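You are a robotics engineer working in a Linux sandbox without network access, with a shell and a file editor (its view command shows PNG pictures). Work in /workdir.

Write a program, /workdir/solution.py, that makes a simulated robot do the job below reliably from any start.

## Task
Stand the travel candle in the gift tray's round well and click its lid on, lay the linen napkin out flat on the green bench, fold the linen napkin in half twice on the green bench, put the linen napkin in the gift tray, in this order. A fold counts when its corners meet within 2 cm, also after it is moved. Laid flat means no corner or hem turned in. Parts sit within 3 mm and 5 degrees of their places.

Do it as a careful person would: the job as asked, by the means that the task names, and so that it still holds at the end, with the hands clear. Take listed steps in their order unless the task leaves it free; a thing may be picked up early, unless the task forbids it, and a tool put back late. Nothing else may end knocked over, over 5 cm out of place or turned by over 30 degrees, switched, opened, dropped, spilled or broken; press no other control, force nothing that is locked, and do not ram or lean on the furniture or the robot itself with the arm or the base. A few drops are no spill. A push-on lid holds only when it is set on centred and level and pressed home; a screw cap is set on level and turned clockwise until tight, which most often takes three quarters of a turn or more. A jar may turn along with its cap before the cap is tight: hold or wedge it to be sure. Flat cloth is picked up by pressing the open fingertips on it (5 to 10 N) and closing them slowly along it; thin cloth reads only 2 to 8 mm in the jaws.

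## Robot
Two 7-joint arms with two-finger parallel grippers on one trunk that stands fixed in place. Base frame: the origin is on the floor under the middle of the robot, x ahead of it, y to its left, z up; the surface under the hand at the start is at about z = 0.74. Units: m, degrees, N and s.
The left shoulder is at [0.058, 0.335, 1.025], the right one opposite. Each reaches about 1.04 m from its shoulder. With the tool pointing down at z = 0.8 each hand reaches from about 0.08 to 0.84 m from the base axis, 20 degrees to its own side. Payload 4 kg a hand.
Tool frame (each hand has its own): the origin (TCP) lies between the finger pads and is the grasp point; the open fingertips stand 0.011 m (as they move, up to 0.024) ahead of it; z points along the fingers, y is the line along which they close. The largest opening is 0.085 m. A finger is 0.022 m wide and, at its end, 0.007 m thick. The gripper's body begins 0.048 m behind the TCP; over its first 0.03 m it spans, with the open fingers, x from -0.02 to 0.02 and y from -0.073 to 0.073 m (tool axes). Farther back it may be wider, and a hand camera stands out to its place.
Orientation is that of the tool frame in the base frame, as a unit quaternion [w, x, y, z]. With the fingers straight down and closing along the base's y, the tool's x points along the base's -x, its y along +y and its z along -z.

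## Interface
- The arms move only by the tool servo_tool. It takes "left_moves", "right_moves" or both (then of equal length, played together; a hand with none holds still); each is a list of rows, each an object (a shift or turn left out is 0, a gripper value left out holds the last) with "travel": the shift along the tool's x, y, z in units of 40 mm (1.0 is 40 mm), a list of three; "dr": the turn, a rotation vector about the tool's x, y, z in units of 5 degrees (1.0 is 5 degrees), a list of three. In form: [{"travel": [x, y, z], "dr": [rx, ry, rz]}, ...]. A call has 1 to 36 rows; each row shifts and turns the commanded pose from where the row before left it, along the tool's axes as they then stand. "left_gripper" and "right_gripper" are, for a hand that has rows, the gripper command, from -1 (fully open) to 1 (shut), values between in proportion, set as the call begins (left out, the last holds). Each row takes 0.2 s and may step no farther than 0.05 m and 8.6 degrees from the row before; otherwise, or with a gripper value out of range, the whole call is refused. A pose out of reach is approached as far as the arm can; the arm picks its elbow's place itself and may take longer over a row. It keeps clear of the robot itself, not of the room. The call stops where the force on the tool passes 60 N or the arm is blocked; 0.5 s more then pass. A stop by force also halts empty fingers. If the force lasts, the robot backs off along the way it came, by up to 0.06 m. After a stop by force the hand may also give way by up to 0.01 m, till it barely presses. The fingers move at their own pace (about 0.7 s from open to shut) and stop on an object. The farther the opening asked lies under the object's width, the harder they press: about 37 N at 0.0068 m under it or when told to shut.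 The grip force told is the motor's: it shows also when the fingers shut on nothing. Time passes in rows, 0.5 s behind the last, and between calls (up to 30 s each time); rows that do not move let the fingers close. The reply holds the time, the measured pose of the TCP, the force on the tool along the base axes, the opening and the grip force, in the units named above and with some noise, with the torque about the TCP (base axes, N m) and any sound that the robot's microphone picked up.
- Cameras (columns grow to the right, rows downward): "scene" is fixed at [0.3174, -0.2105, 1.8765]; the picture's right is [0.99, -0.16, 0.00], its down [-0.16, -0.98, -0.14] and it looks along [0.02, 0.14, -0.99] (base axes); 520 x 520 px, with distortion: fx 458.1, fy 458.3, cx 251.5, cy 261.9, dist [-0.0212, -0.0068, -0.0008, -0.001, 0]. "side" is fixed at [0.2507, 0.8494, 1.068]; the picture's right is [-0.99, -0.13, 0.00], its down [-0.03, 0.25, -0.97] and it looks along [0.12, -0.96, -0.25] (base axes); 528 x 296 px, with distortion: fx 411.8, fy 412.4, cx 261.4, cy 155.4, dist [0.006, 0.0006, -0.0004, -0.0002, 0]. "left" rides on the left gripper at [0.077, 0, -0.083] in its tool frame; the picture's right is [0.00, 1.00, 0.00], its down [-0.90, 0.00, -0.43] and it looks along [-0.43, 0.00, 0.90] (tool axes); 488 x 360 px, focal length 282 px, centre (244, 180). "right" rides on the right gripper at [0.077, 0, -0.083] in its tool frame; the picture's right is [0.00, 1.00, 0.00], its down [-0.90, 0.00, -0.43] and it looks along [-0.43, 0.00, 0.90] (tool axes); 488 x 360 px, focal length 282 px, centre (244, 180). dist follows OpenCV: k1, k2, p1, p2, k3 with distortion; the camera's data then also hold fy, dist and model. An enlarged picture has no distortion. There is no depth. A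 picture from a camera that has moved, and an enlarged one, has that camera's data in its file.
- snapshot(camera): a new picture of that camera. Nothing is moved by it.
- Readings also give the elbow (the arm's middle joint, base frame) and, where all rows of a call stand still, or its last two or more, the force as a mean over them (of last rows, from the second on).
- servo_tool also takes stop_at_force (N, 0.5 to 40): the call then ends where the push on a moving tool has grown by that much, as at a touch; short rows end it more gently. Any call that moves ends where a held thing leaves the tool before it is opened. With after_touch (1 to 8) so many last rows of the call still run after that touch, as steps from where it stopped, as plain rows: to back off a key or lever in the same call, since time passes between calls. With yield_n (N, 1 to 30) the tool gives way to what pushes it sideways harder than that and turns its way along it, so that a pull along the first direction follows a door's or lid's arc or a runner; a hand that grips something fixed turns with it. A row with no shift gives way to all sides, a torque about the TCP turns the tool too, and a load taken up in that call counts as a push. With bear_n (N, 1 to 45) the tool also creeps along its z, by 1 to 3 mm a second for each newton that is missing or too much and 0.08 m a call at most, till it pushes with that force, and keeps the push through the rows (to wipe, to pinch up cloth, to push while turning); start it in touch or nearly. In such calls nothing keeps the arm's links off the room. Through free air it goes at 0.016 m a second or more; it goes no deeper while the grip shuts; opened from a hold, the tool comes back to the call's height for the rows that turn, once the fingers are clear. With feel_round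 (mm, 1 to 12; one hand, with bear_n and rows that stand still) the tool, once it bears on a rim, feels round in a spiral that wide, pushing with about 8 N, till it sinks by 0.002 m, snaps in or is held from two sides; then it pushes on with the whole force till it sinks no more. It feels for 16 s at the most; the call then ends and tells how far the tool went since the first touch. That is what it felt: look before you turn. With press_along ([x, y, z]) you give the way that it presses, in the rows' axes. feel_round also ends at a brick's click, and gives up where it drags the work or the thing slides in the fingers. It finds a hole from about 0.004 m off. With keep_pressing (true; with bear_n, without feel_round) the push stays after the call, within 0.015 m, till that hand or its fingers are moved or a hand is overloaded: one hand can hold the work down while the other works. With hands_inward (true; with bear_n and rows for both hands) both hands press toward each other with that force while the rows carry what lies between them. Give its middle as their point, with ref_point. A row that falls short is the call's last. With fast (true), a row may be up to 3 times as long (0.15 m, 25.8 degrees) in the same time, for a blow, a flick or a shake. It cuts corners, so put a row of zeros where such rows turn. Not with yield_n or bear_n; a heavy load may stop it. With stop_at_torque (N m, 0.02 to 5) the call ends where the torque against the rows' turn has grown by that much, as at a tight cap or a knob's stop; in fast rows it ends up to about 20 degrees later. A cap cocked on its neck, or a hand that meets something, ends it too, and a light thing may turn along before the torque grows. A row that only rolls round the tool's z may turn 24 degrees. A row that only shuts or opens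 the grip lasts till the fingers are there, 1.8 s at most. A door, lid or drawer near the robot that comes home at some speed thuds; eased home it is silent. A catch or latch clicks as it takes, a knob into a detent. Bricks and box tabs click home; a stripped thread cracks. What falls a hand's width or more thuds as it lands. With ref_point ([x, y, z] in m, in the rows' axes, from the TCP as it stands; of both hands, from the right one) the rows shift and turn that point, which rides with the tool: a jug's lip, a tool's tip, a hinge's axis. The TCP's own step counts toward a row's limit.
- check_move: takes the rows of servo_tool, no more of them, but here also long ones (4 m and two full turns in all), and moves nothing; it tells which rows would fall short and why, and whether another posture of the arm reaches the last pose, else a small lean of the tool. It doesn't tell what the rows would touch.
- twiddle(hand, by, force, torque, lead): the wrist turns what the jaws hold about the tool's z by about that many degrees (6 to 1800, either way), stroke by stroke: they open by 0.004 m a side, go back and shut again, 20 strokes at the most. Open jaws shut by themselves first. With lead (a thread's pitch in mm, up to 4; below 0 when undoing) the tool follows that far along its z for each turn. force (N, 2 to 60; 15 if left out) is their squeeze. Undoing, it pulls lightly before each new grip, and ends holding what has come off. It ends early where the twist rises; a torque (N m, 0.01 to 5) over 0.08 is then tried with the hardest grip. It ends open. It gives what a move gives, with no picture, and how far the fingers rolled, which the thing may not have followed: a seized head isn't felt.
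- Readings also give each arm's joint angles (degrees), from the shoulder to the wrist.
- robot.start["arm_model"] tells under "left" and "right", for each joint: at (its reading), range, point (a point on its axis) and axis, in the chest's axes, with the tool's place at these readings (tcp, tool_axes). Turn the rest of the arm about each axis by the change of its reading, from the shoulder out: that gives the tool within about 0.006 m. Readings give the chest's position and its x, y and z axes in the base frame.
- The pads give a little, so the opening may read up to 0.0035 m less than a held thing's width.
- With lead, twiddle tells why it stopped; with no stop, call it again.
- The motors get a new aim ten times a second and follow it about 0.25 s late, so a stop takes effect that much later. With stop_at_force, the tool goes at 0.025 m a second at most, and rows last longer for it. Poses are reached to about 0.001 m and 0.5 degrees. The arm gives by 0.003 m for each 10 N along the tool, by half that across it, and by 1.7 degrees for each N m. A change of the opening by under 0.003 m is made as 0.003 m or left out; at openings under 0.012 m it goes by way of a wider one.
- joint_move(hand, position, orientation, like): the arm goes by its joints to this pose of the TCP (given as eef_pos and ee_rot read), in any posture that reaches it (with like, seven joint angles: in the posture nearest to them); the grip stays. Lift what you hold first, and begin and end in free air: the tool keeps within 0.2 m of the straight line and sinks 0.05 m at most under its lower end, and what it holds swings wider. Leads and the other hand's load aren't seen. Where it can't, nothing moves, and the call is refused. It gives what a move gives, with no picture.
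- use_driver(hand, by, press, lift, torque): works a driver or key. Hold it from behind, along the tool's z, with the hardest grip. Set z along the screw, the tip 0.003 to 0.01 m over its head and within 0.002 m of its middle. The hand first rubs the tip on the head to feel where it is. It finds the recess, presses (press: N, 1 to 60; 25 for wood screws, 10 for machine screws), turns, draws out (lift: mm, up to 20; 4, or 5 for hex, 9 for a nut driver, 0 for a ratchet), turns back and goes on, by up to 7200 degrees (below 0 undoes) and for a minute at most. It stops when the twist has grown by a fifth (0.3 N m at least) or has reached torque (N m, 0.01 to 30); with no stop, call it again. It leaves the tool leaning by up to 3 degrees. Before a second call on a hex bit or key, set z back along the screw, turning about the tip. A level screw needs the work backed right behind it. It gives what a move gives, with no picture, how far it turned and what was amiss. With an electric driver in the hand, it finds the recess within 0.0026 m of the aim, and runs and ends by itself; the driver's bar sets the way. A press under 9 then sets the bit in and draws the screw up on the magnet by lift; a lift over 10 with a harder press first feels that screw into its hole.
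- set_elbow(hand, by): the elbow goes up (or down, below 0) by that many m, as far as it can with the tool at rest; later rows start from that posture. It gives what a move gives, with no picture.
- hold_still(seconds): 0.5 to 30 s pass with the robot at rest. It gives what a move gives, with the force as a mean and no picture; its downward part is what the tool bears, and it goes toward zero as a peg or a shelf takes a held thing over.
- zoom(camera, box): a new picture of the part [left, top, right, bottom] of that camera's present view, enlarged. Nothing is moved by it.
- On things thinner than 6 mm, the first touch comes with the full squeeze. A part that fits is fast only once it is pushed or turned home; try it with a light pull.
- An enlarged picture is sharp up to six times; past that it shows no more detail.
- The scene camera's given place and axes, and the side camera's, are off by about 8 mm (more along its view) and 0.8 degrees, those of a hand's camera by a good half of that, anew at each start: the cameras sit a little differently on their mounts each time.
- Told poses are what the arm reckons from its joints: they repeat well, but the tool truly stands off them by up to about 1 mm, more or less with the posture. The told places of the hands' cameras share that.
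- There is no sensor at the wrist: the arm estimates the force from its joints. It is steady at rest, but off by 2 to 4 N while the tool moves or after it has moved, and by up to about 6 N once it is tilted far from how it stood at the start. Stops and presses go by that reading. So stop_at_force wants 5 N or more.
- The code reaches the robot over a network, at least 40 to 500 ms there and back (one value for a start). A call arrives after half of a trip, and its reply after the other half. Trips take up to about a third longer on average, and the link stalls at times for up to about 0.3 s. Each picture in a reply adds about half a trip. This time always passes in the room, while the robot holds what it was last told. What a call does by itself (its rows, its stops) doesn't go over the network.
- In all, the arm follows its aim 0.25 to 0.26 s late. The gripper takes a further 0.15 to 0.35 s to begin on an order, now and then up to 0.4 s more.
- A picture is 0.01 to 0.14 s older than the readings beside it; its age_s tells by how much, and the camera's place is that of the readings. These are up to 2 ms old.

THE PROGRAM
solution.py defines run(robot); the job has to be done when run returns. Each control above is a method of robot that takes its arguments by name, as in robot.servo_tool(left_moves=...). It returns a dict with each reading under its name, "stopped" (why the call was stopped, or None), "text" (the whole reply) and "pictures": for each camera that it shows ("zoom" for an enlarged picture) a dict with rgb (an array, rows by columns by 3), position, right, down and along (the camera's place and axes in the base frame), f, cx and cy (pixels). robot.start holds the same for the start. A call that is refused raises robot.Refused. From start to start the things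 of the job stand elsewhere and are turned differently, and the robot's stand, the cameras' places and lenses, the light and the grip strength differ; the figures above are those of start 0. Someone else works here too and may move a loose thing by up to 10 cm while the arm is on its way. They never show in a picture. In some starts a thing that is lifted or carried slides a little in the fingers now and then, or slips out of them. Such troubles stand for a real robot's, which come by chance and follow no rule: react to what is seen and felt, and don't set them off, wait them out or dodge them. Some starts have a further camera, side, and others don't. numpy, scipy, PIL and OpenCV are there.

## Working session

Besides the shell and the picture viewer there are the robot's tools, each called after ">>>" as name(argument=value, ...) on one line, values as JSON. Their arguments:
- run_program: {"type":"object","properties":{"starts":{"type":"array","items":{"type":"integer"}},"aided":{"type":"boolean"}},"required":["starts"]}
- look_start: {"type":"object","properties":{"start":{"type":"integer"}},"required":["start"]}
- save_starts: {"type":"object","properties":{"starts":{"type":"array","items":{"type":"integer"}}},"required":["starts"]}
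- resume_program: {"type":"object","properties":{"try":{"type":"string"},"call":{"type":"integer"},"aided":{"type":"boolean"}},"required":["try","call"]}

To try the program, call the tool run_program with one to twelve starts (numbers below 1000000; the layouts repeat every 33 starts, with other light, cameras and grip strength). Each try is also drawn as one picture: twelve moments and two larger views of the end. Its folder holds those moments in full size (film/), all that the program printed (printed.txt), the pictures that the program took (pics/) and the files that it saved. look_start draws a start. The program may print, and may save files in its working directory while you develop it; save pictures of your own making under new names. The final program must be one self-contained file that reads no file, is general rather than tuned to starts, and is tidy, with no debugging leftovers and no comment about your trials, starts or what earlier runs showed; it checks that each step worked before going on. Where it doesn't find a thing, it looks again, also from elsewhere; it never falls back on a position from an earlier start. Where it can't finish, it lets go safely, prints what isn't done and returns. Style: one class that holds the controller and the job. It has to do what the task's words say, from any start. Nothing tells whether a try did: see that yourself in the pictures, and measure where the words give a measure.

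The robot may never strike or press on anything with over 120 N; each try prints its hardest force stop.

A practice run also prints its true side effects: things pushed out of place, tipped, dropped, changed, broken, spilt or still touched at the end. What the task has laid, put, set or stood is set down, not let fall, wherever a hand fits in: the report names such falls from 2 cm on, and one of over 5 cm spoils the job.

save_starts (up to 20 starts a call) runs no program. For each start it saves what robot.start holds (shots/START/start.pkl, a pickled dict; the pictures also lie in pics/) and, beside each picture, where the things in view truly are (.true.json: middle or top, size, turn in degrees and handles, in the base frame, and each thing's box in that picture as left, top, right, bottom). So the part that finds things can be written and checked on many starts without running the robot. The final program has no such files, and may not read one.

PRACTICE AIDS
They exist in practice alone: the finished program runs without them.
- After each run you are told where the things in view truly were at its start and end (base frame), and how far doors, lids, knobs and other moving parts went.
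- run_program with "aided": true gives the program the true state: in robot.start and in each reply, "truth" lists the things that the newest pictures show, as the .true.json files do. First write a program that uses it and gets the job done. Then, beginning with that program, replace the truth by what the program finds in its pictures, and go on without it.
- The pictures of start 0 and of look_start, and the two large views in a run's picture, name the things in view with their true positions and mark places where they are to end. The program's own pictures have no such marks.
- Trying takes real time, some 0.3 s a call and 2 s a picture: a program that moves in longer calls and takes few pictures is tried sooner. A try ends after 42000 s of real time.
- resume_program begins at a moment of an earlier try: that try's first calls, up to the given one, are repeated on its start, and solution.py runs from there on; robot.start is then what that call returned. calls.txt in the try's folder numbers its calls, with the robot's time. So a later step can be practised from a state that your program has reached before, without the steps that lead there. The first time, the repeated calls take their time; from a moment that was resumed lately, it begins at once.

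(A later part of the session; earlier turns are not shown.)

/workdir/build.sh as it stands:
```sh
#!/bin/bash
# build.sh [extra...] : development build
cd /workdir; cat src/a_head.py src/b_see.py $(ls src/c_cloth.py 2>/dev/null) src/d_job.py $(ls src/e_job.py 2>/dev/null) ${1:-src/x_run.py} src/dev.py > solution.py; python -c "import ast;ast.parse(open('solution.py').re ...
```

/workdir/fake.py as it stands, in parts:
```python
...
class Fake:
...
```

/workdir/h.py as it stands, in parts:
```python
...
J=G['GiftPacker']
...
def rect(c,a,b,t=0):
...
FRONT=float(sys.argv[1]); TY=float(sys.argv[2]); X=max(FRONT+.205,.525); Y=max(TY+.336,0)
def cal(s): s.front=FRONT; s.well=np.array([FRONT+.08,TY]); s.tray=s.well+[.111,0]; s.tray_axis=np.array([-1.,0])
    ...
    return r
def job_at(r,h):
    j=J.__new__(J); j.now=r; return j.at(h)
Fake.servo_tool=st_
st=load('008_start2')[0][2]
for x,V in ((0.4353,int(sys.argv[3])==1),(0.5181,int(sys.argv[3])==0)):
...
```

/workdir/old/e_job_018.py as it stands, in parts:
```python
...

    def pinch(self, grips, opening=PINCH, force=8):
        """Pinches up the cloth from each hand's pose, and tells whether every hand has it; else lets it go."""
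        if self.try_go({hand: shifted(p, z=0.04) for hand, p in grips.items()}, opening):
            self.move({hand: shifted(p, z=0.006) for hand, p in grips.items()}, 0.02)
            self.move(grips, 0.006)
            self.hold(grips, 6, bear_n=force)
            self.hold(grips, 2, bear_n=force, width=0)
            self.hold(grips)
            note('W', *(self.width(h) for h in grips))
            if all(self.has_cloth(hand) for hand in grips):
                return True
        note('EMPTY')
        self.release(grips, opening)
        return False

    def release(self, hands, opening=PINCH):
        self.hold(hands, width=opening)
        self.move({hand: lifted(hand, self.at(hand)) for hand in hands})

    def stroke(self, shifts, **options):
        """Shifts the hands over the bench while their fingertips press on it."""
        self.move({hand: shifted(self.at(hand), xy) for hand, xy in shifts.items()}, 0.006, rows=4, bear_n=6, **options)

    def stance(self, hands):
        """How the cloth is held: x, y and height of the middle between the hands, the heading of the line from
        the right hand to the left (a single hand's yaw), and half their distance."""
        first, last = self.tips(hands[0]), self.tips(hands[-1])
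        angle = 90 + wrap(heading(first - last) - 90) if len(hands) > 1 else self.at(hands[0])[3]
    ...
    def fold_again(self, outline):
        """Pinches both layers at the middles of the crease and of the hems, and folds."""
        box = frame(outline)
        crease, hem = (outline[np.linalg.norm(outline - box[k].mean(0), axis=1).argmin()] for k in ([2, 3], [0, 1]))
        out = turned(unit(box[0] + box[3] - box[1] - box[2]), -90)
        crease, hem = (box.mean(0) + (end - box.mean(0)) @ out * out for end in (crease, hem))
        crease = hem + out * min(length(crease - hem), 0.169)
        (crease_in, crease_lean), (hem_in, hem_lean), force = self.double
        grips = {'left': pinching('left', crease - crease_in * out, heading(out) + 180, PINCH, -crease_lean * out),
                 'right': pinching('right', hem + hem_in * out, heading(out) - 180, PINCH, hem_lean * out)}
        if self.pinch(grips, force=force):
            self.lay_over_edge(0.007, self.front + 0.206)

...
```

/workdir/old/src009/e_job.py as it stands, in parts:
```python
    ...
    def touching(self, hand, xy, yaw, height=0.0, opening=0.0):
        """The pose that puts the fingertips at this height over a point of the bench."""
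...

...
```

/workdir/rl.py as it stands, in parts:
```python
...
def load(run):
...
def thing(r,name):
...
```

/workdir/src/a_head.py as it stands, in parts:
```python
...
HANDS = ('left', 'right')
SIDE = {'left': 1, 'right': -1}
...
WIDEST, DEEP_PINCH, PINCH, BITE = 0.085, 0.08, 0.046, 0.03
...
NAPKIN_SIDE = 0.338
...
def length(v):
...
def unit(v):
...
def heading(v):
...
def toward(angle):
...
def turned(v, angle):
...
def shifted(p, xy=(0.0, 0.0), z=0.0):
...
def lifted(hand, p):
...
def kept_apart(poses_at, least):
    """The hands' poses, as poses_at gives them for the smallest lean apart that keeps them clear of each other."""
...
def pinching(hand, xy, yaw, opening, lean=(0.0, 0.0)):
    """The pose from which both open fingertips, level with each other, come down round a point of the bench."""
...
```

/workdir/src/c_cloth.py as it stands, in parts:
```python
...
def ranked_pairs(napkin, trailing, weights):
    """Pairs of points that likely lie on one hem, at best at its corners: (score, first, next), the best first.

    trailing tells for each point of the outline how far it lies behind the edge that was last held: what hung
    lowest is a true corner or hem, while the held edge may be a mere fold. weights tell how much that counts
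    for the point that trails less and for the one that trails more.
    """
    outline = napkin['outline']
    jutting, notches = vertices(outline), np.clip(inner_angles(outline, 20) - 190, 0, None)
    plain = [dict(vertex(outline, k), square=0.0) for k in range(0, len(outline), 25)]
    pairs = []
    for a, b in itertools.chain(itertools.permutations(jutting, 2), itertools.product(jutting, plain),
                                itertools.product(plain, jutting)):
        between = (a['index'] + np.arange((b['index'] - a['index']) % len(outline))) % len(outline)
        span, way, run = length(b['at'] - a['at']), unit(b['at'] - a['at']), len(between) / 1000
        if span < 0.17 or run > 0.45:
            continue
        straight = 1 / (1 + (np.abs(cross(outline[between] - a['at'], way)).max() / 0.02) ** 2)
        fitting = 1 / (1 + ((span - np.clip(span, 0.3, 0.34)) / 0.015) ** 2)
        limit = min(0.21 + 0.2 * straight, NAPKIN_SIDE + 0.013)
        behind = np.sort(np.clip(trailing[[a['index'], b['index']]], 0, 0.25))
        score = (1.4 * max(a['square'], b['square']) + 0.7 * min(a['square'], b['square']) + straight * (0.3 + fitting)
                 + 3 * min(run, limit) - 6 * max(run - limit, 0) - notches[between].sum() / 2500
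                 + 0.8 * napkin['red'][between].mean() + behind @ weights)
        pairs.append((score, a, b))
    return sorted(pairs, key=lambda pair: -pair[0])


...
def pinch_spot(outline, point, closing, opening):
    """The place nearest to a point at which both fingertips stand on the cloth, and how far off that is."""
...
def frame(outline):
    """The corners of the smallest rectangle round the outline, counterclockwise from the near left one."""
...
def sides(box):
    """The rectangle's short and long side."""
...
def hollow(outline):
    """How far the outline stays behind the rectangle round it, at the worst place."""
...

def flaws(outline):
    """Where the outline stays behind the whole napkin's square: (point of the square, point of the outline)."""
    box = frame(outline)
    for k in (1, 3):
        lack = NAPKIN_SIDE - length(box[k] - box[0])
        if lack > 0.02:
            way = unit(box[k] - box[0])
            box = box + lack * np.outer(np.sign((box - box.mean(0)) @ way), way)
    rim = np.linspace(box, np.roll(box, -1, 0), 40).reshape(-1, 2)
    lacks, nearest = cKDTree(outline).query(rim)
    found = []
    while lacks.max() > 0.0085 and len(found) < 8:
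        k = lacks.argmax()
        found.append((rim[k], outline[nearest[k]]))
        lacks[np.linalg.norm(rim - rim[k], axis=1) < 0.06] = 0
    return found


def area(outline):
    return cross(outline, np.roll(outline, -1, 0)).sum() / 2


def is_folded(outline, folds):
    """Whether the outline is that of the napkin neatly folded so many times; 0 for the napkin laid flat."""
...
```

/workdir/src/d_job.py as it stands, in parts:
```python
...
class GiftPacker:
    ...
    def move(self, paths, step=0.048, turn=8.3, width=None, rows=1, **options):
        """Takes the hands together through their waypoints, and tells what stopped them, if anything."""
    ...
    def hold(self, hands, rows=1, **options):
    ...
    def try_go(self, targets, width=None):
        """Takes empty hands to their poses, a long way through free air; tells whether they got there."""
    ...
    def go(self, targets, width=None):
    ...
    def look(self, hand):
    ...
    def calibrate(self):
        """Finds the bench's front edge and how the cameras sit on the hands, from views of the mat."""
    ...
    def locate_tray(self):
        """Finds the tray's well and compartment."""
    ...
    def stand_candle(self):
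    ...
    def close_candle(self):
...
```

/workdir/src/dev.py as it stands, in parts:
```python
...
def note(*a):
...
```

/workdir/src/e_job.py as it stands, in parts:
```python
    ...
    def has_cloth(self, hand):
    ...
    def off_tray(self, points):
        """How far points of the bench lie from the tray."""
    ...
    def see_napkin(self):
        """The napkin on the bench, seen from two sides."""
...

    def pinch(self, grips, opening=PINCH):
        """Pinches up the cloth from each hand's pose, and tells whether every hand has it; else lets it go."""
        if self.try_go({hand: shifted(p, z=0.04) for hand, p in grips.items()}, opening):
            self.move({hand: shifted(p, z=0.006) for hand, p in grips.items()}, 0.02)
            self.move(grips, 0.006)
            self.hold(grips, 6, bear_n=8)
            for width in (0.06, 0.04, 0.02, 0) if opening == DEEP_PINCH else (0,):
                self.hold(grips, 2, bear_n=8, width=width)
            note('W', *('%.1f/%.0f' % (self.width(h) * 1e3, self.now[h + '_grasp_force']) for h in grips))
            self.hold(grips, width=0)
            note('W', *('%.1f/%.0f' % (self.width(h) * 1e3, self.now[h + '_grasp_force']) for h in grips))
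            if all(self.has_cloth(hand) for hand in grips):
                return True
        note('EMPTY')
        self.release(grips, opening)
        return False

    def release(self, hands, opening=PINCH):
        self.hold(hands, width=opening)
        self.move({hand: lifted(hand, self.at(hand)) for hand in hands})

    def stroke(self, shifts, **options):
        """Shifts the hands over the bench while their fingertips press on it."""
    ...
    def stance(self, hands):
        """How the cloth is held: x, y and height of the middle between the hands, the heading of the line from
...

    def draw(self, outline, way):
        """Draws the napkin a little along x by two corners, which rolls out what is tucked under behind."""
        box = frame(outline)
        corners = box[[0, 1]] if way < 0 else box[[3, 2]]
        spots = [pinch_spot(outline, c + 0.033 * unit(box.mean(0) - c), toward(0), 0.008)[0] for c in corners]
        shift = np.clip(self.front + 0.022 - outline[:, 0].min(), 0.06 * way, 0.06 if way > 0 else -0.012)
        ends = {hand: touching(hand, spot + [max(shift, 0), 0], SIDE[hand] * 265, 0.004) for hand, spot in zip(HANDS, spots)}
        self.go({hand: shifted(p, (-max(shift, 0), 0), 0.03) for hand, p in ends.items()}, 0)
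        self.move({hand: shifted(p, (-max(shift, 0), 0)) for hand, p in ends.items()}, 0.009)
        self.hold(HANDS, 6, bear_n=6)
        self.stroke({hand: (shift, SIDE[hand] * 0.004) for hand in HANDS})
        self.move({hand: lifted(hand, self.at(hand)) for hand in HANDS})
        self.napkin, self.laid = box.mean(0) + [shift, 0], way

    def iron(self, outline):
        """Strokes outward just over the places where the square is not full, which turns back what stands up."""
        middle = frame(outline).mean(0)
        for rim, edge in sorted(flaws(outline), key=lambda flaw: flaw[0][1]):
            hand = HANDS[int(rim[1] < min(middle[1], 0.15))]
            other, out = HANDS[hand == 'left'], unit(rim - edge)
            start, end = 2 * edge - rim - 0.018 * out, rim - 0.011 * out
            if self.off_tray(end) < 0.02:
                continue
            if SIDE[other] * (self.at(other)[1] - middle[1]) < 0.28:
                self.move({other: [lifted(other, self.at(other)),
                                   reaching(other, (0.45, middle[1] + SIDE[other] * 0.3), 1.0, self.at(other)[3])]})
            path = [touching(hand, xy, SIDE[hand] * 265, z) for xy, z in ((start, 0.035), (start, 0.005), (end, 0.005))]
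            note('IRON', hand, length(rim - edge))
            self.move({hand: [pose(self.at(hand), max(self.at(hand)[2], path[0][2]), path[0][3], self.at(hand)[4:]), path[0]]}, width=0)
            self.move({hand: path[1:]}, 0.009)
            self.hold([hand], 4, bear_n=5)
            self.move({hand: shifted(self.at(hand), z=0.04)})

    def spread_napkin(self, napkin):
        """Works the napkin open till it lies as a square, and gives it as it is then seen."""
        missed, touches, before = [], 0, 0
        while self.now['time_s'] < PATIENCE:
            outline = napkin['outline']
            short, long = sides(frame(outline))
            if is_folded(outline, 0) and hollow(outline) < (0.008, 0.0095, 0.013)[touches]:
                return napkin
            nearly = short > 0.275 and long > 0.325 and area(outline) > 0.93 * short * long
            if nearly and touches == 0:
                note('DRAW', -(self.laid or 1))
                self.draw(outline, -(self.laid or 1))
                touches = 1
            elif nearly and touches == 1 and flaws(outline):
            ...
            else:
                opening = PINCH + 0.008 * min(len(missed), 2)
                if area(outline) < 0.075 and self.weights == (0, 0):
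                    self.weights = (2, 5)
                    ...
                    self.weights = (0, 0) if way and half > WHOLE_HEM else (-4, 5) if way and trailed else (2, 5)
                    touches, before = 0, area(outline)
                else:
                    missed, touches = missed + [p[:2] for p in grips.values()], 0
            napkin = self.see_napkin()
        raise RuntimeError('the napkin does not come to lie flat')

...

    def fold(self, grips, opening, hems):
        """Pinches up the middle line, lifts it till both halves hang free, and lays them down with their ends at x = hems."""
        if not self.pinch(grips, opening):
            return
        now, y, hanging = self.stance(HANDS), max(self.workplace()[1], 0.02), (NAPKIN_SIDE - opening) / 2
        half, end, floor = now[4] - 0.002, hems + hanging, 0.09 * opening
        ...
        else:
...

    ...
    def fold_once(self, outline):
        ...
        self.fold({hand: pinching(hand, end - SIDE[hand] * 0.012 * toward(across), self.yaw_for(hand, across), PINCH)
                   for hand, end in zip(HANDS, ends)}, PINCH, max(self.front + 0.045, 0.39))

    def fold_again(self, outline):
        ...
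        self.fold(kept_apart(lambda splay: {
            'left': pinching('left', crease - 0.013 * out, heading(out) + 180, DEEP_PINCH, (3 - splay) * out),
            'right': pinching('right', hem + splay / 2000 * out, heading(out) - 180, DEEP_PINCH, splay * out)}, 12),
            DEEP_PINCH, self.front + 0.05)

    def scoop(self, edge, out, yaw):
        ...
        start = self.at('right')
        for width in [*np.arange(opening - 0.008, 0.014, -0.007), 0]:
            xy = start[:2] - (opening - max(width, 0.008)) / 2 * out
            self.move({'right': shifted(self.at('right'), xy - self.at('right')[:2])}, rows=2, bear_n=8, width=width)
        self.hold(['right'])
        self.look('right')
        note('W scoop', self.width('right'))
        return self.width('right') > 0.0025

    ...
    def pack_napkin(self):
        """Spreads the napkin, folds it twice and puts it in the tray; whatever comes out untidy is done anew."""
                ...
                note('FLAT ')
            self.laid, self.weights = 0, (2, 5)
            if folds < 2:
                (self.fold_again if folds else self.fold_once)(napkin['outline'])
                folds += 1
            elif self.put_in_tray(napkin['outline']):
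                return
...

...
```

View /workdir/v/m.png

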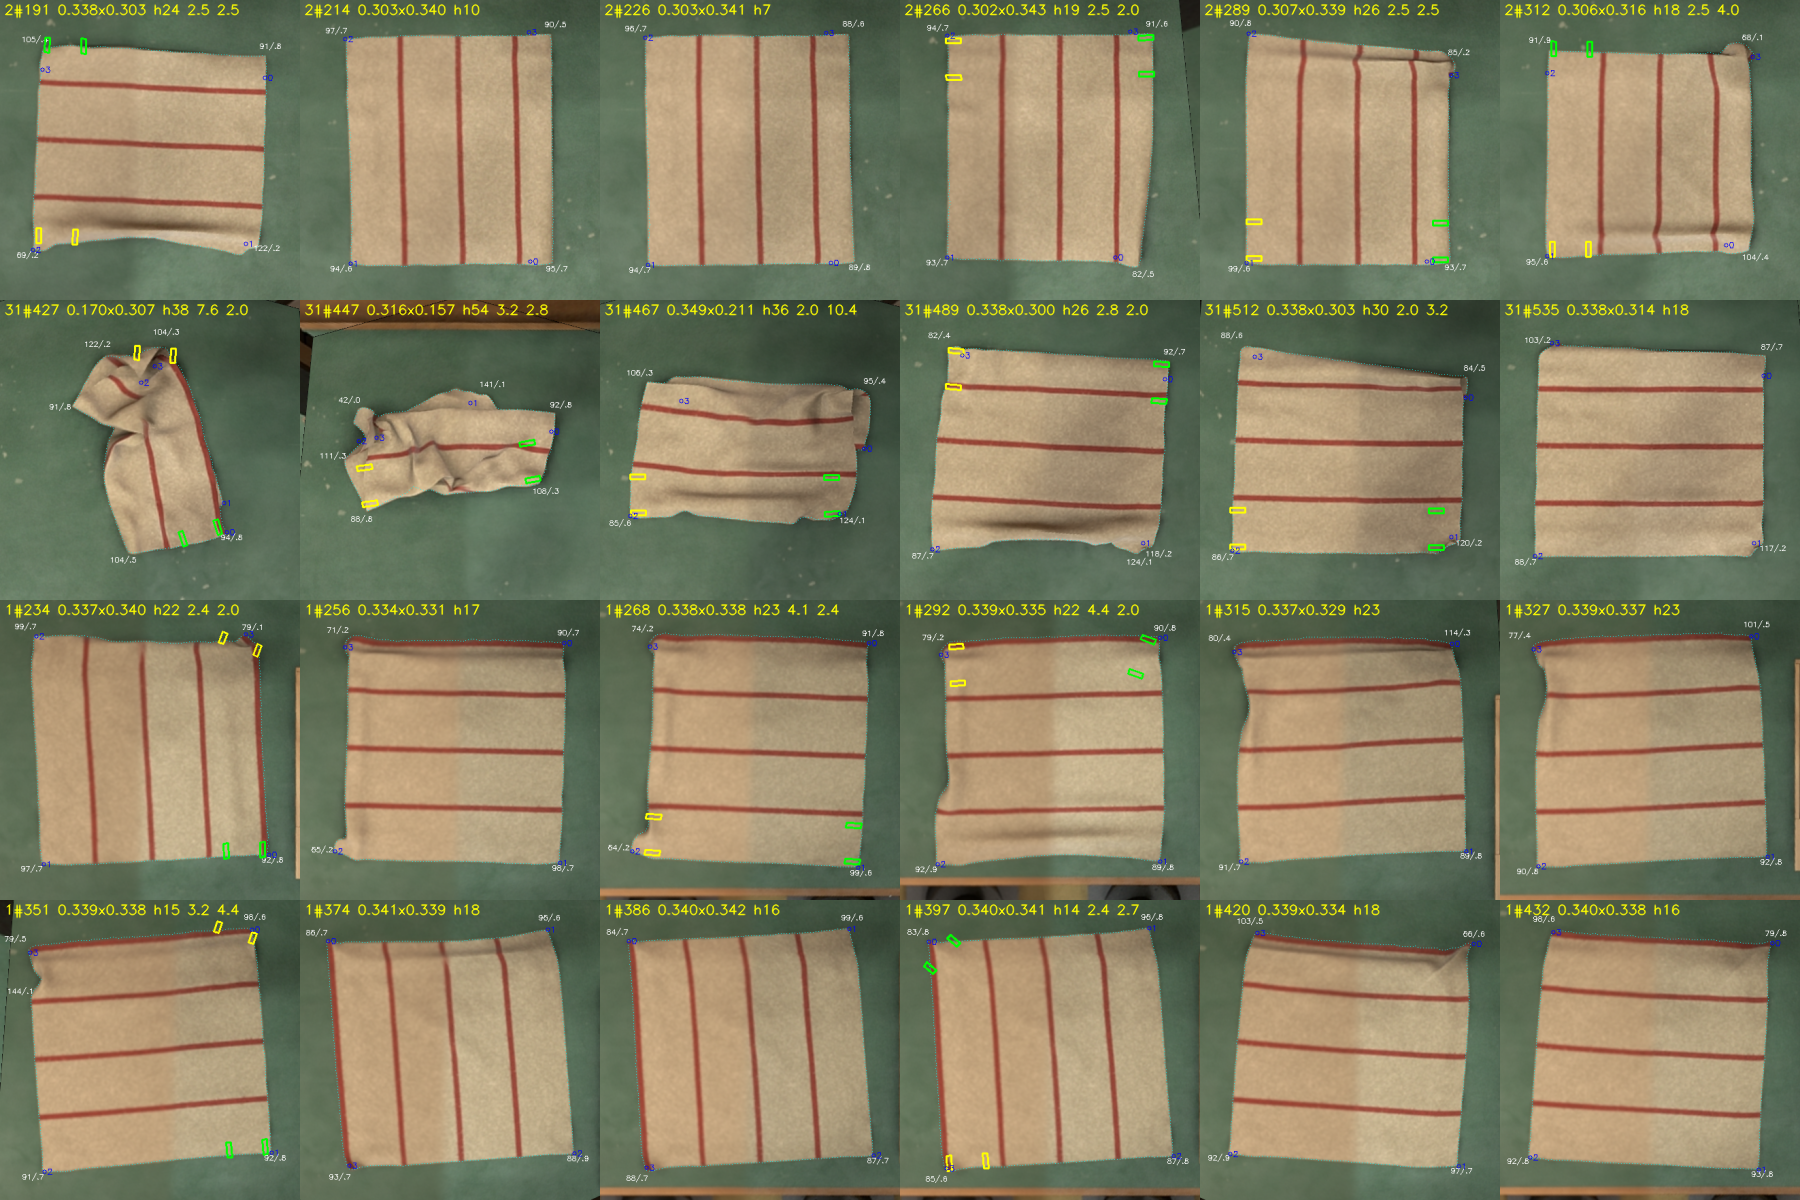

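```bash
cd /workdir && cp src/e_job.py old/e_job_019.py && cp src/c_cloth.py old/c_cloth_019.py && python - <<'E'
import re
p='src/c_cloth.py'; s=open(p).read()
a=s.index('def flaws(outline):'); b=s.index('def area(outline):')
s=s[:a]+'''def square_rim(outline):
    """Points along each side of the square that the whole napkin could fill, in the order of the frame."""
    box = frame(outline)
    for k in (1, 3):
        lack = NAPKIN_SIDE - length(box[k] - box[0])
        if lack > 0.012:
            box = box + lack * np.outer(np.sign((box - box.mean(0)) @ (box[k] - box[0])), unit(box[k] - box[0]))
    return np.linspace(box, np.roll(box, -1, 0), 40, axis=1)


def flaws(outline):
    """Where the outline stays behind the whole napkin's square: (point of the square, point of the outline)."""
    rim = square_rim(outline).reshape(-1, 2)
    lacks, nearest = cKDTree(outline).query(rim)
    found = []
    while lacks.max() > 0.0085:
        k = lacks.argmax()
        found.append((rim[k], outline[nearest[k]]))
        lacks[np.linalg.norm(rim - rim[k], axis=1) < 0.06] = 0
    return found


'''+s[b:]
s=s.replace('''    plain = [dict(vertex''','''    puckered = (notches > 55) & (area(outline) > 0.095)
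    plain = [dict(vertex''')
s=s.replace('''+ 0.8 * napkin['red'][between].mean() + behind @ weights)''','''+ 0.8 * napkin['red'][between].mean() + behind @ weights + 2.5 * puckered[between].any())''')
open(p,'w').write(s)

p='src/e_job.py'; s=open(p).read()
a=s.index('    def pinch(self'); b=s.index('    def release(self')
s=s[:a]+'''    def pinch(self, grips, opening=PINCH, force=8):
        """Pinches up the cloth from each hand's pose, and tells whether every hand has it; else lets it go."""
        if self.try_go({hand: shifted(p, z=0.04) for hand, p in grips.items()}, opening):
            self.move({hand: shifted(p, z=0.006) for hand, p in grips.items()}, 0.02)
            self.move(grips, 0.006)
            self.hold(grips, 6, bear_n=force)
            for width in (0.068, 0.048, 0.026, 0.005) if opening > 0.07 else (0.005,):
                self.hold(grips, 2, bear_n=force, width=width)
            note('W', *('%.1f/%.0f' % (self.width(h) * 1e3, self.now[h + '_grasp_force']) for h in grips))
            self.squeeze(grips)
            if all(self.has_cloth(hand) for hand in grips):
                return True
        note('EMPTY')
        self.release(grips, opening)
        return False

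    def squeeze(self, hands):
        """Shuts the fingers on the cloth; those that stop with a light grip take it anew."""
        self.hold(hands, width=0)
        note('W', *('%.1f/%.0f' % (self.width(h) * 1e3, self.now[h + '_grasp_force']) for h in hands))
        weak = [hand for hand in hands if self.now[hand + '_grasp_force'] < 7]
        if weak:
            self.hold(weak, width=max(map(self.width, weak)) + 0.003)
            self.hold(weak, width=0)
            note('W again', *('%.1f/%.0f' % (self.width(h) * 1e3, self.now[h + '_grasp_force']) for h in hands))

'''+s[b:]
a=s.index('    def draw(self'); b=s.index('    def iron(self')
s=s[:a]+'''    def draw(self, outline, side):
        """Draws the napkin a little toward one side of its frame, which rolls out what is tucked under behind."""
        box = frame(outline)
        middle, ends = box.mean(0), np.roll(box, -side, 0)[:2]
        way = unit(ends.mean(0) - middle)
        places = ({'left': ends[0], 'right': ends[1]}, {'right': ends.mean(0)},
                  {'left': ends[1], 'right': ends[0]}, {'left': ends.mean(0)})[side]
        room = (outline[:, 0].min() - self.front, self.off_tray(outline).min(), 0.082, 0.1)[side] - 0.022
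        shift, poses = np.clip(room, 0.012, 0.078) * way, {}
        for hand, place in places.items():
            spot = pinch_spot(outline, place + 0.033 * unit(middle - place), toward(0), 0.008)[0]
            poses[hand] = shifted(touching(hand, spot + shift * (side == 2), SIDE[hand] * 265, 0.004), -shift * (side == 2))
        self.go({hand: shifted(p, z=0.03) for hand, p in poses.items()}, 0.04 * (side % 2))
        self.move(poses, 0.009)
        self.hold(poses, 6, bear_n=6)
        self.stroke({hand: shift + [0, SIDE[hand] * 0.004] for hand in poses})
        self.move({hand: lifted(hand, self.at(hand)) for hand in poses})
        self.napkin = middle + shift

'''+s[b:]
a=s.index("        missed, touches, before = [], 0, 0"); b=s.index("            else:\n                opening = PINCH + 0.008")
s=s[:a]+'''        missed, touches, before = [], [], 0
        while self.now['time_s'] < PATIENCE:
            outline = napkin['outline']
            short, long = sides(frame(outline))
            if is_folded(outline, 0) and hollow(outline) < (0.008, 0.0105, 0.013)[min(len(touches), 2)]:
                return napkin
            nearly = short > 0.275 and long > 0.325 and area(outline) > 0.93 * short * long
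            lacks = np.roll(cKDTree(outline).query(square_rim(outline))[0].mean(1), 2) + [0, 0, 0, 0.001]
            lacks[[side for side in touches if side != 'iron']] = 0
            note('LACKS', np.round(lacks * 1e3).astype(int)) if nearly else 0
            if nearly and (not touches or lacks.max() > 0.007):
                touches.append(int(lacks.argmax()) if touches else 2 if self.laid < 0 else 0)
                note('DRAW', touches[-1])
                self.draw(outline, touches[-1])
            elif nearly and 'iron' not in touches and 0 < len(flaws(outline)) < 6:
                touches.append('iron')
                self.iron(outline)
'''+s[b:]
s=s.replace("                    touches, before = 0, area(outline)\n","                    before = area(outline)\n")
s=s.replace("                    missed, touches = missed + [p[:2] for p in grips.values()], 0\n","                    missed = missed + [p[:2] for p in grips.values()]\n                touches = []\n")
# fold: force
s=s.replace("def fold(self, grips, opening, hems):","def fold(self, grips, opening, hems, force=8):").replace("if not self.pinch(grips, opening):\n            return\n        now, y, hanging","if not self.pinch(grips, opening, force):\n            return\n        now, y, hanging")
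s=s.replace("PINCH, max(self.front + 0.045, 0.39))","PINCH, max(self.front + 0.045, 0.39))")
s=s.replace("(3 - splay) * out),\n            'right': pinching('right', hem + splay / 2000 * out, heading(out) - 180, DEEP_PINCH, splay * out)}, 12),\n            DEEP_PINCH, self.front + 0.05)",
 "(3 - splay) * out),\n            'right': pinching('right', hem + (0.006 + splay / 2000) * out, heading(out) - 180, PINCH, splay * out)}, 12),\n            PINCH, self.front + 0.05, 25)").replace("heading(out) + 180, DEEP_PINCH","heading(out) + 180, PINCH")
s=s.replace("        self.hold(['right'])\n        self.look('right')\n        note('W scoop'","        self.squeeze(['right'])\n        self.look('right')\n        note('W scoop'").replace("0.014, -0.007), 0]:","0.014, -0.007), 0.005]:").replace("return self.width('right') > 0.0025","return self.width('right') > 0.0015")
open(p,'w').write(s)
E
cat > src/x_cloth11.py <<'E'


PATIENCE = 1250
# opening, force, lowest finger corner inside the hem, lean of the hem hand
VARIANTS = [(0.046, 20, 0.006, 12), (0.085, 8, 0.006, 12), (0.046, 35, 0.006, 12), (0.046, 8, 0.006, 12), (0.085, 20, 0.006, 12),
            (0.046, 20, 0.004, 3), (0.058, 20, 0.006, 12), (0.046, 20, 0.006, 22)]


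class Trials(GiftPacker):
    count, spent = 0, False

    def corners(self):
        t = self.robot.thing('linen napkin')
        return np.array(t['own_corners']), t['top_z']

    def layout(self):
        c, top = self.corners()
        pairs = c[np.argsort(c[:, 1])].reshape(2, 2, 3)
        ends = pairs.mean(1)[:, :2]
        gaps, span = [length(p[0] - p[1]) for p in pairs], length(ends[1] - ends[0])
        note('LAYOUT', np.round(np.array(gaps) * 1e3).astype(int), 'span %.0f top %.0f' % (span * 1e3, top * 1e3 - 740))
        return ends.mean(0), turned(unit(ends[1] - ends[0]), -90), span, max(gaps), top

    def stretch(self, hem, out, span, poses):
        side = turned(out, 90)
        at = {h: touching(h, hem + 0.07 * out + SIDE[h] * (span / 2 - 0.04) * side, self.at(h)[3], 0.004) for h in HANDS}
        self.move({h: [shifted(self.at(h), z=max(0, 0.8 - self.at(h)[2])), shifted(p, z=0.04)] for h, p in at.items()}, width=0.04)
        self.move(at, 0.012)
        self.hold(HANDS, 4, bear_n=15)
        self.move({h: shifted(self.at(h), SIDE[h] * (0.016 + (0.334 - span) / 2) * side) for h in HANDS}, 0.008, bear_n=15)
        self.move({h: shifted(self.at(h), z=0.1) for h in HANDS})
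        self.look('right')

    def fold_again(self, outline):
        rng = np.random.default_rng(int(self.now['time_s'] * 10))
        if not self.count:
            self.count = 1 + int(rng.integers(8))
        grips, own = None, True
        while self.now['time_s'] < PATIENCE - 60:
            hem, out, span, apart, top = self.layout()
            for _ in range(2):
                if (apart > 0.016 or span < 0.322) and span > 0.22:
                    self.stretch(hem, out, span, grips)
                    hem, out, span, apart, top = self.layout()
            if apart > 0.016 or span < 0.322 or top > 0.775 or abs(heading(out)) > 35:
                note('SPOILT')
                self.move({h: lifted(h, self.at(h)) for h in HANDS})
                self.napkin = hem + 0.08 * out
                self.spent = True
                return
            opening, force, inset, lean = VARIANTS[self.count % 8]
            aside = rng.uniform(-0.002, 0.002)
            spot, own = hem + aside * turned(out, 90), False
            self.count += 1
            grips = kept_apart(lambda splay: {
                'left': pinching('left', spot + 0.155 * out, heading(out) + 180, opening, (lean + 3 - 2 * splay) * out if lean < 5 else (3 - splay) * out),
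                'right': pinching('right', spot + (inset + 0.011 * (lean < 5) * 0.4 + 0.004) * out, heading(out) - 180, opening, (lean if lean < 5 else max(lean, splay)) * out)}, 12)
            note('TRY', opening, force, inset, lean, aside)
            self.move({h: [shifted(self.at(h), z=max(0, 0.82 - self.at(h)[2])), shifted(p, z=0.04)] for h, p in grips.items()}, width=opening) \
                if all(abs(self.at(h)[3] - p[3]) < 30 for h, p in grips.items()) else 0
            if self.pinch(grips, opening, force):
                self.look('right')
                note('PINCHED')
                down = {h: self.at(h) for h in HANDS}
                now = self.stance(HANDS)
                self.move({h: shifted(p, z=0.045) for h, p in down.items()}, 0.02)
                self.look('right')
                note('LIFTED', *('%.1f/%.0f' % (self.width(h) * 1e3, self.now[h + '_grasp_force']) for h in HANDS))
                if self.count % 3 == 0:
                    self.look('left')
                self.move({h: shifted(p, z=0.014) for h, p in down.items()}, 0.02)
                self.hold(HANDS, width=0.04)
                self.move({h: shifted(p, z=0.07) for h, p in down.items()})
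            self.look('right')
            hem, out, span, apart, top = self.layout()
            if span > 0.15:
                self.stretch(hem, out, span, grips)
        self.move({h: lifted(h, self.at(h)) for h in HANDS})
        if not own:
            self.napkin = hem + 0.08 * out
            outline = self.see_napkin()['outline']
        note('TRY final')
        super().fold_again(outline)


def run(robot):
    job = Trials(robot)
    job.repeat = False
    job.calibrate()
    note('mount', job.mount, 'front', job.front)
    job.locate_tray()
    job.stand_candle()
    job.close_candle()
    robot.parts = False
    note('VARIANT', job.front, 'tray', job.tray, job.tray_axis)
    job.pack_napkin()
E
./build.sh src/x_cloth11.py && sed -n '/def spread_napkin/,/does not come to lie flat/p' src/e_job.py; cat fake.py | head -50
```

```text
    def spread_napkin(self, napkin):
        """Works the napkin open till it lies as a square, and gives it as it is then seen."""
        missed, touches, before = [], [], 0
        while self.now['time_s'] < PATIENCE:
            outline = napkin['outline']
            short, long = sides(frame(outline))
            if is_folded(outline, 0) and hollow(outline) < (0.008, 0.0105, 0.013)[min(len(touches), 2)]:
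                return napkin
            nearly = short > 0.275 and long > 0.325 and area(outline) > 0.93 * short * long
            lacks = np.roll(cKDTree(outline).query(square_rim(outline))[0].mean(1), 2) + [0, 0, 0, 0.001]
            lacks[[side for side in touches if side != 'iron']] = 0
            note('LACKS', np.round(lacks * 1e3).astype(int)) if nearly else 0
            if nearly and (not touches or lacks.max() > 0.007):
                touches.append(int(lacks.argmax()) if touches else 2 if self.laid < 0 else 0)
                note('DRAW', touches[-1])
                self.draw(outline, touches[-1])
            elif nearly and 'iron' not in touches and 0 < len(flaws(outline)) < 6:
                touches.append('iron')
                self.iron(outline)
            else:
                opening = PINCH + 0.008 * min(len(missed), 2)
                if area(outline) < 0.075 and self.weights == (0, 0):
                    self.weights = (2, 5)
                stalled = self.held if not nearly and abs(area(outline) - before) < 0.004 else []
                grips, way, trailed = self.choose_grips(napkin, opening, missed + 2 * stalled)
                for hand in set(HANDS) - set(grips):
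                    self.park(hand)
                if self.pinch(grips, opening):
                    missed, half = [], self.lay_anew(grips, way)
                    self.weights = (0, 0) if way and half > WHOLE_HEM else (-4, 5) if way and trailed else (2, 5)
                    before = area(outline)
                else:
                    missed = missed + [p[:2] for p in grips.values()]
                touches = []
            napkin = self.see_napkin()
        raise RuntimeError('the napkin does not come to lie flat')
# dry run: replays a recorded run's pictures with a perfect robot, to catch coding errors
import sys,pickle,numpy as np
from rl import *
from scipy.spatial.transform import Rotation
src=open('solution.py').read(); G={}; exec(src,G)
class Fake:
    Refused=type('Refused',(Exception,),{})
    def __init__(s,start): s.start=start; s.r=dict(start); s.r['pictures']={}; s.r['stopped']=None; s.r['text']=''
    def _fix(s,h):
        p=np.array(s.r[h+'_eef_pos']); q=s.r[h+'_ee_rot']; R=Rotation.from_quat(q[1:]+q[:1]).as_matrix()
        sd=G['SIDE'][h]; yaw=G['heading'](-R[:2,0]); az=G['heading'](p-G['SHOULDER'][h])
        s.r[h+'_joint angles']=[0]*6+[G['wrap'](sd*(az-yaw)+180)]
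    def servo_tool(s,**k):
        s.r=dict(s.r)
        for h in ('left','right'):
            if h+'_moves' in k:
                p=np.array(s.r[h+'_eef_pos']); q=s.r[h+'_ee_rot']; R=Rotation.from_quat(q[1:]+q[:1])
                rows=k[h+'_moves']; assert len(rows)<=36
                for m in rows[:len(rows)//3+1 if 'stop_at_force' in k else 99]:
                    assert np.linalg.norm(m['travel'])*.04<=.05*(3 if k.get('fast') else 1) and np.linalg.norm(m['dr'])*5<=8.6*(3 if k.get('fast') else 1),m
                    p=p+R.apply(np.array(m['travel'])*.04); R=R*Rotation.from_rotvec(np.array(m['dr'])*5,degrees=True)
                x,y,z,w=R.as_quat(); s.r[h+'_eef_pos']=p.tolist(); s.r[h+'_ee_rot']=[w,x,y,z]; s._fix(h)
                if h+'_gripper' in k: s.r[h+'_width']=max(0.002,(1-k[h+'_gripper'])/2*.085)
        return s.r
    def joint_move(s,hand,position,orientation,like):
        s.r=dict(s.r); s.r[hand+'_eef_pos']=position; s.r[hand+'_ee_rot']=list(orientation); s._fix(hand); return s.r
    def snapshot(s,camera): return s.r
```

```bash
cd /workdir && python - <<'E'
p='src/x_cloth11.py'; s=open(p).read()
s=s.replace("""                self.spent = True
                return
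""","""                self.laid, self.weights = 0, (2, 5)
                self.fold_once(self.spread_napkin(self.see_napkin())['outline'])
                outline, own = self.see_napkin()['outline'], True
                continue
""").replace("+ 0.004) * out, heading(out) - 180","+ 0.002) * out, heading(out) - 180")
open(p,'w').write(s)
s=open('h.py').read()
s=s.replace("def job_at(r,h):","""Fake.thing=lambda s,n:{'own_corners':[[FRONT+.04,max(Y,.02)+d,.741] for d in (-.167,-.166,.167,.166)],'top_z':.75}
_st=Fake.servo_tool
def tick(s,**k):
    r=_st(s,**k); r['time_s']+=TICK; return r
Fake.servo_tool=tick; TICK=float(sys.argv[4]) if len(sys.argv)>4 else 0
def job_at(r,h):""").replace("Fake.servo_tool=st_\n","").replace("_st=Fake.servo_tool","_st=st_")
open('h.py','w').write(s)
E
./build.sh src/x_cloth11.py && timeout 300 python h.py 0.304 -0.3 1 6 2>&1 | awk '/=====/{n++} n==1' | grep -v "^    W" | sed -n 18,75p | cut -c1-200
```

```text
    PEEK down 0.004 0.004
{'left': 5, 'right': 5, 'leftG': 0.19, 'rightG': 0.19} [  0.568   0.189   0.769 270.     -0.     -0.   ] [   0.568   -0.117    0.769 -270.      -0.      -0.   ] gap 0.182
{'left': 3, 'right': 3} [  0.568   0.189   0.89  270.     -0.     -0.   ] [   0.568   -0.117    0.89  -270.      -0.      -0.   ] gap 0.182
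    LOOSE 1
    FOLDS 1
    LAYOUT [1, 1] span 333 top 10
    TRY 0.046 20 0.006 22 0.0003
{'left': 2, 'right': 2, 'leftG': -0.08, 'rightG': -0.08} [  0.492   0.036   0.808 180.     -9.      0.   ] [   0.352    0.036    0.809 -180.      22.       0.   ] gap 0.054
{'left': 2, 'right': 2} [  0.492   0.036   0.774 180.     -9.      0.   ] [   0.352    0.036    0.775 -180.      22.       0.   ] gap 0.054
{'left': 1, 'right': 1} [  0.492   0.036   0.768 180.     -9.      0.   ] [   0.352    0.036    0.769 -180.      22.       0.   ] gap 0.054
{'left': 6, 'right': 6, 'bear_n': 20} [  0.492   0.036   0.768 180.     -9.      0.   ] [   0.352    0.036    0.769 -180.      22.       0.   ] gap 0.054
{'left': 2, 'right': 2, 'bear_n': 20, 'leftG': 0.88, 'rightG': 0.88} [  0.492   0.036   0.768 180.     -9.      0.   ] [   0.352    0.036    0.769 -180.      22.       0.   ] gap 0.054
{'left': 1, 'right': 1, 'leftG': 1.0, 'rightG': 1.0} [  0.492   0.036   0.768 180.     -9.      0.   ] [   0.352    0.036    0.769 -180.      22.       0.   ] gap 0.054
{'left': 1, 'right': 1, 'leftG': 0.84, 'rightG': 0.84} [  0.492   0.036   0.768 180.     -9.      0.   ] [   0.352    0.036    0.769 -180.      22.       0.   ] gap 0.054
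{'left': 1, 'right': 1, 'leftG': 1.0, 'rightG': 1.0} [  0.492   0.036   0.768 180.     -9.      0.   ] [   0.352    0.036    0.769 -180.      22.       0.   ] gap 0.054
    PINCHED
{'left': 3, 'right': 3} [  0.492   0.036   0.813 180.     -9.      0.   ] [   0.352    0.036    0.814 -180.      22.       0.   ] gap 0.054
    LIFTED 4.0/0 4.0/0
{'left': 2, 'right': 2} [  0.492   0.036   0.782 180.     -9.      0.   ] [   0.352    0.036    0.783 -180.      22.       0.   ] gap 0.054
{'left': 1, 'right': 1, 'leftG': 0.06, 'rightG': 0.06} [  0.492   0.036   0.782 180.     -9.      0.   ] [   0.352    0.036    0.783 -180.      22.       0.   ] gap 0.054
{'left': 2, 'right': 2} [  0.492   0.036   0.838 180.     -9.      0.   ] [   0.352    0.036    0.839 -180.      22.       0.   ] gap 0.054
    LAYOUT [1, 1] span 333 top 10
{'left': 4, 'right': 4, 'leftG': 0.06, 'rightG': 0.06} [  0.414   0.163   0.808 180.     -0.     -0.   ] [   0.414   -0.09     0.808 -180.       0.       0.   ] gap 0.109
{'left': 4, 'right': 4} [  0.414   0.163   0.768 180.     -0.     -0.   ] [   0.414   -0.09     0.768 -180.       0.       0.   ] gap 0.109
{'left': 4, 'right': 4, 'bear_n': 15} [  0.414   0.163   0.768 180.     -0.     -0.   ] [   0.414   -0.09     0.768 -180.       0.       0.   ] gap 0.109
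{'left': 3, 'right': 3, 'bear_n': 15} [  0.414   0.179   0.768 180.     -0.     -0.   ] [   0.414   -0.107    0.768 -180.       0.       0.   ] gap 0.142
{'left': 3, 'right': 3} [  0.414   0.179   0.868 180.     -0.     -0.   ] [   0.414   -0.107    0.868 -180.       0.       0.   ] gap 0.142
    LAYOUT [1, 1] span 333 top 10
    TRY 0.046 20 0.006 12 -0.001
{'left': 4, 'right': 4, 'leftG': -0.08, 'rightG': -0.08} [  0.492   0.035   0.808 180.     -9.     -0.   ] [   0.357    0.035    0.809 -180.      12.      -0.   ] gap 0.028
{'left': 2, 'right': 2} [  0.492   0.035   0.774 180.     -9.      0.   ] [   0.357    0.035    0.775 -180.      12.       0.   ] gap 0.028
{'left': 1, 'right': 1} [  0.492   0.035   0.768 180.     -9.      0.   ] [   0.357    0.035    0.769 -180.      12.       0.   ] gap 0.028
{'left': 6, 'right': 6, 'bear_n': 20} [  0.492   0.035   0.768 180.     -9.      0.   ] [   0.357    0.035    0.769 -180.      12.       0.   ] gap 0.028
{'left': 2, 'right': 2, 'bear_n': 20, 'leftG': 0.88, 'rightG': 0.88} [  0.492   0.035   0.768 180.     -9.      0.   ] [   0.357    0.035    0.769 -180.      12.       0.   ] gap 0.028
{'left': 1, 'right': 1, 'leftG': 1.0, 'rightG': 1.0} [  0.492   0.035   0.768 180.     -9.      0.   ] [   0.357    0.035    0.769 -180.      12.       0.   ] gap 0.028
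{'left': 1, 'right': 1, 'leftG': 0.84, 'rightG': 0.84} [  0.492   0.035   0.768 180.     -9.      0.   ] [   0.357    0.035    0.769 -180.      12.       0.   ] gap 0.028
{'left': 1, 'right': 1, 'leftG': 1.0, 'rightG': 1.0} [  0.492   0.035   0.768 180.     -9.      0.   ] [   0.357    0.035    0.769 -180.      12.       0.   ] gap 0.028
    PINCHED
{'left': 3, 'right': 3} [  0.492   0.035   0.813 180.     -9.      0.   ] [   0.357    0.035    0.814 -180.      12.       0.   ] gap 0.028
    LIFTED 4.0/0 4.0/0
{'left': 2, 'right': 2} [  0.492   0.035   0.782 180.     -9.      0.   ] [   0.357    0.035    0.783 -180.      12.       0.   ] gap 0.028
{'left': 1, 'right': 1, 'leftG': 0.06, 'rightG': 0.06} [  0.492   0.035   0.782 180.     -9.      0.   ] [   0.357    0.035    0.783 -180.      12.       0.   ] gap 0.028
{'left': 2, 'right': 2} [  0.492   0.035   0.838 180.     -9.      0.   ] [   0.357    0.035    0.839 -180.      12.       0.   ] gap 0.028
    LAYOUT [1, 1] span 333 top 10
{'left': 4, 'right': 4, 'leftG': 0.06, 'rightG': 0.06} [  0.414   0.163   0.808 180.     -0.      0.   ] [   0.414   -0.09     0.808 -180.       0.       0.   ] gap 0.109
{'left': 4, 'right': 4} [  0.414   0.163   0.768 180.     -0.      0.   ] [   0.414   -0.09     0.768 -180.       0.       0.   ] gap 0.109
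{'left': 4, 'right': 4, 'bear_n': 15} [  0.414   0.163   0.768 180.     -0.      0.   ] [   0.414   -0.09     0.768 -180.       0.       0.   ] gap 0.109
{'left': 3, 'right': 3, 'bear_n': 15} [  0.414   0.179   0.768 180.     -0.      0.   ] [   0.414   -0.107    0.768 -180.       0.       0.   ] gap 0.142
{'left': 3, 'right': 3} [  0.414   0.179   0.868 180.     -0.      0.   ] [   0.414   -0.107    0.868 -180.       0.       0.   ] gap 0.142
    LAYOUT [1, 1] span 333 top 10
    TRY 0.085 8 0.006 12 0.0004
{'left': 4, 'right': 4, 'leftG': -1.0, 'rightG': -1.0} [  0.491   0.036   0.799 180.     -9.     -0.   ] [   0.359    0.036    0.799 -180.      12.      -0.   ] gap 0.025
{'left': 2, 'right': 2} [  0.491   0.036   0.765 180.     -9.      0.   ] [   0.359    0.036    0.765 -180.      12.       0.   ] gap 0.025
{'left': 1, 'right': 1} [  0.491   0.036   0.759 180.     -9.      0.   ] [   0.359    0.036    0.759 -180.      12.       0.   ] gap 0.025
{'left': 6, 'right': 6, 'bear_n': 8} [  0.491   0.036   0.759 180.     -9.      0.   ] [   0.359    0.036    0.759 -180.      12.       0.   ] gap 0.025
{'left': 2, 'right': 2, 'bear_n': 8, 'leftG': -0.6, 'rightG': -0.6} [  0.491   0.036   0.759 180.     -9.      0.   ] [   0.359    0.036    0.759 -180.      12.       0.   ] gap 0.025
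{'left': 2, 'right': 2, 'bear_n': 8, 'leftG': -0.13, 'rightG': -0.13} [  0.491   0.036   0.759 180.     -9.      0.   ] [   0.359    0.036    0.759 -180.      12.       0.   ] gap 0.025
{'left': 2, 'right': 2, 'bear_n': 8, 'leftG': 0.39, 'rightG': 0.39} [  0.491   0.036   0.759 180.     -9.      0.   ] [   0.359    0.036    0.759 -180.      12.       0.   ] gap 0.025
```

```bash
cd /workdir && timeout 500 python h.py 0.304 -0.3 0 4 2>&1 | awk '/=====/{n++} n==1' | grep -v "^    W\|PEEK" | head -30 | cut -c1-160; cat > t4.py <<'E'
import sys; sys.argv=['h','0.304','-0.3','1']
src=open('h.py').read().split("st=load(")[0]; exec(src)
st=load('008_start2')[0][2]; V=True
j=J(Fake(dict(st,left_eef_pos=[.5,.2,1.06],right_eef_pos=[.5,-.2,1.06]))); cal(j)
for side in (1,3,2):
    print(side); j.draw(rect((X,Y),.336,.30,5)['outline'],side)
E
python t4.py | cut -c1-170
```

```text
===== 0.4353
    mount {'left': array([0., 0., 0., 0., 0., 0.]), 'right': array([0., 0., 0., 0., 0., 0.])} front 0.304
    VARIANT 0.304 tray [0.495, -0.3] [-1.0, 0.0]
    FOLDS 0
    CHOICE 1.6868 -0.5132 None
    CHOICE 3.651 2.7013 (np.int64(-1), np.True_)
    half 0.1414
    LACKS [4, 3, 5, 5]
    DRAW 2
    LACKS [4, 3, 0, 5]
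    IRON right 0.0294
    IRON left 0.0212
    LACKS [4, 3, 0, 5]
    CHOICE 4.5116 3.5443 (np.int64(1), np.False_)
    half 0.1776
    FLAT 
    LOOSE 1
    FOLDS 1
    LAYOUT [1, 1] span 333 top 10
    TRY 0.046 20 0.006 12 0.0015
    PINCHED
    LIFTED 4.0/0 4.0/0
    LAYOUT [1, 1] span 333 top 10
    LAYOUT [1, 1] span 333 top 10
    TRY 0.085 8 0.006 12 -0.0005
    PINCHED
    LIFTED 4.0/0 4.0/0
    LAYOUT [1, 1] span 333 top 10
    LAYOUT [1, 1] span 333 top 10
    TRY 0.046 35 0.006 12 -0.0019
1
{'right': 2, 'rightG': 0.06} [   0.535   -0.08     0.798 -265.       0.      -0.   ] gap 0.149
{'right': 4} [   0.535   -0.08     0.768 -265.       0.      -0.   ] gap 0.153
{'right': 6, 'bear_n': 6} [   0.535   -0.08     0.768 -265.       0.      -0.   ] gap 0.153
{'right': 8, 'bear_n': 6} [   0.539   -0.124    0.768 -265.       0.      -0.   ] gap 0.196
{'right': 3} [   0.539   -0.124    0.89  -265.       0.      -0.   ] gap 0.203
3
{'left': 2, 'leftG': 0.06} [  0.515   0.152   0.798 265.      0.      0.   ] gap 0.166
{'left': 4} [  0.515   0.152   0.768 265.      0.      0.   ] gap 0.169
{'left': 6, 'bear_n': 6} [  0.515   0.152   0.768 265.      0.      0.   ] gap 0.169
{'left': 14, 'bear_n': 6} [  0.508   0.234   0.768 265.      0.      0.   ] gap 0.250
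{'left': 3} [  0.508   0.234   0.89  265.      0.      0.   ] gap 0.235
2
{'left': 2, 'right': 2, 'leftG': 1.0, 'rightG': 1.0} [  0.656   0.176   0.798 265.      0.      0.   ] [   0.677   -0.079    0.799 -265.       3.734    1.435] gap 0.139
{'left': 4, 'right': 4} [  0.656   0.176   0.768 265.      0.      0.   ] [   0.677   -0.079    0.769 -265.       3.734    1.435] gap 0.139
{'left': 6, 'right': 6, 'bear_n': 6} [  0.656   0.176   0.768 265.      0.      0.   ] [   0.677   -0.079    0.769 -265.       3.734    1.435] gap 0.139
{'left': 11, 'right': 11, 'bear_n': 6} [  0.716   0.185   0.768 265.      0.      0.   ] [   0.737   -0.078    0.769 -265.       3.734    1.435] gap 0.147
{'left': 3, 'right': 3} [  0.716   0.185   0.89  265.      0.      0.   ] [   0.737   -0.078    0.89  -265.       6.54     2.496] gap 0.153
```

```bash
cd /workdir && ./build.sh src/x_cloth11.py
```

```text
(no output)
```

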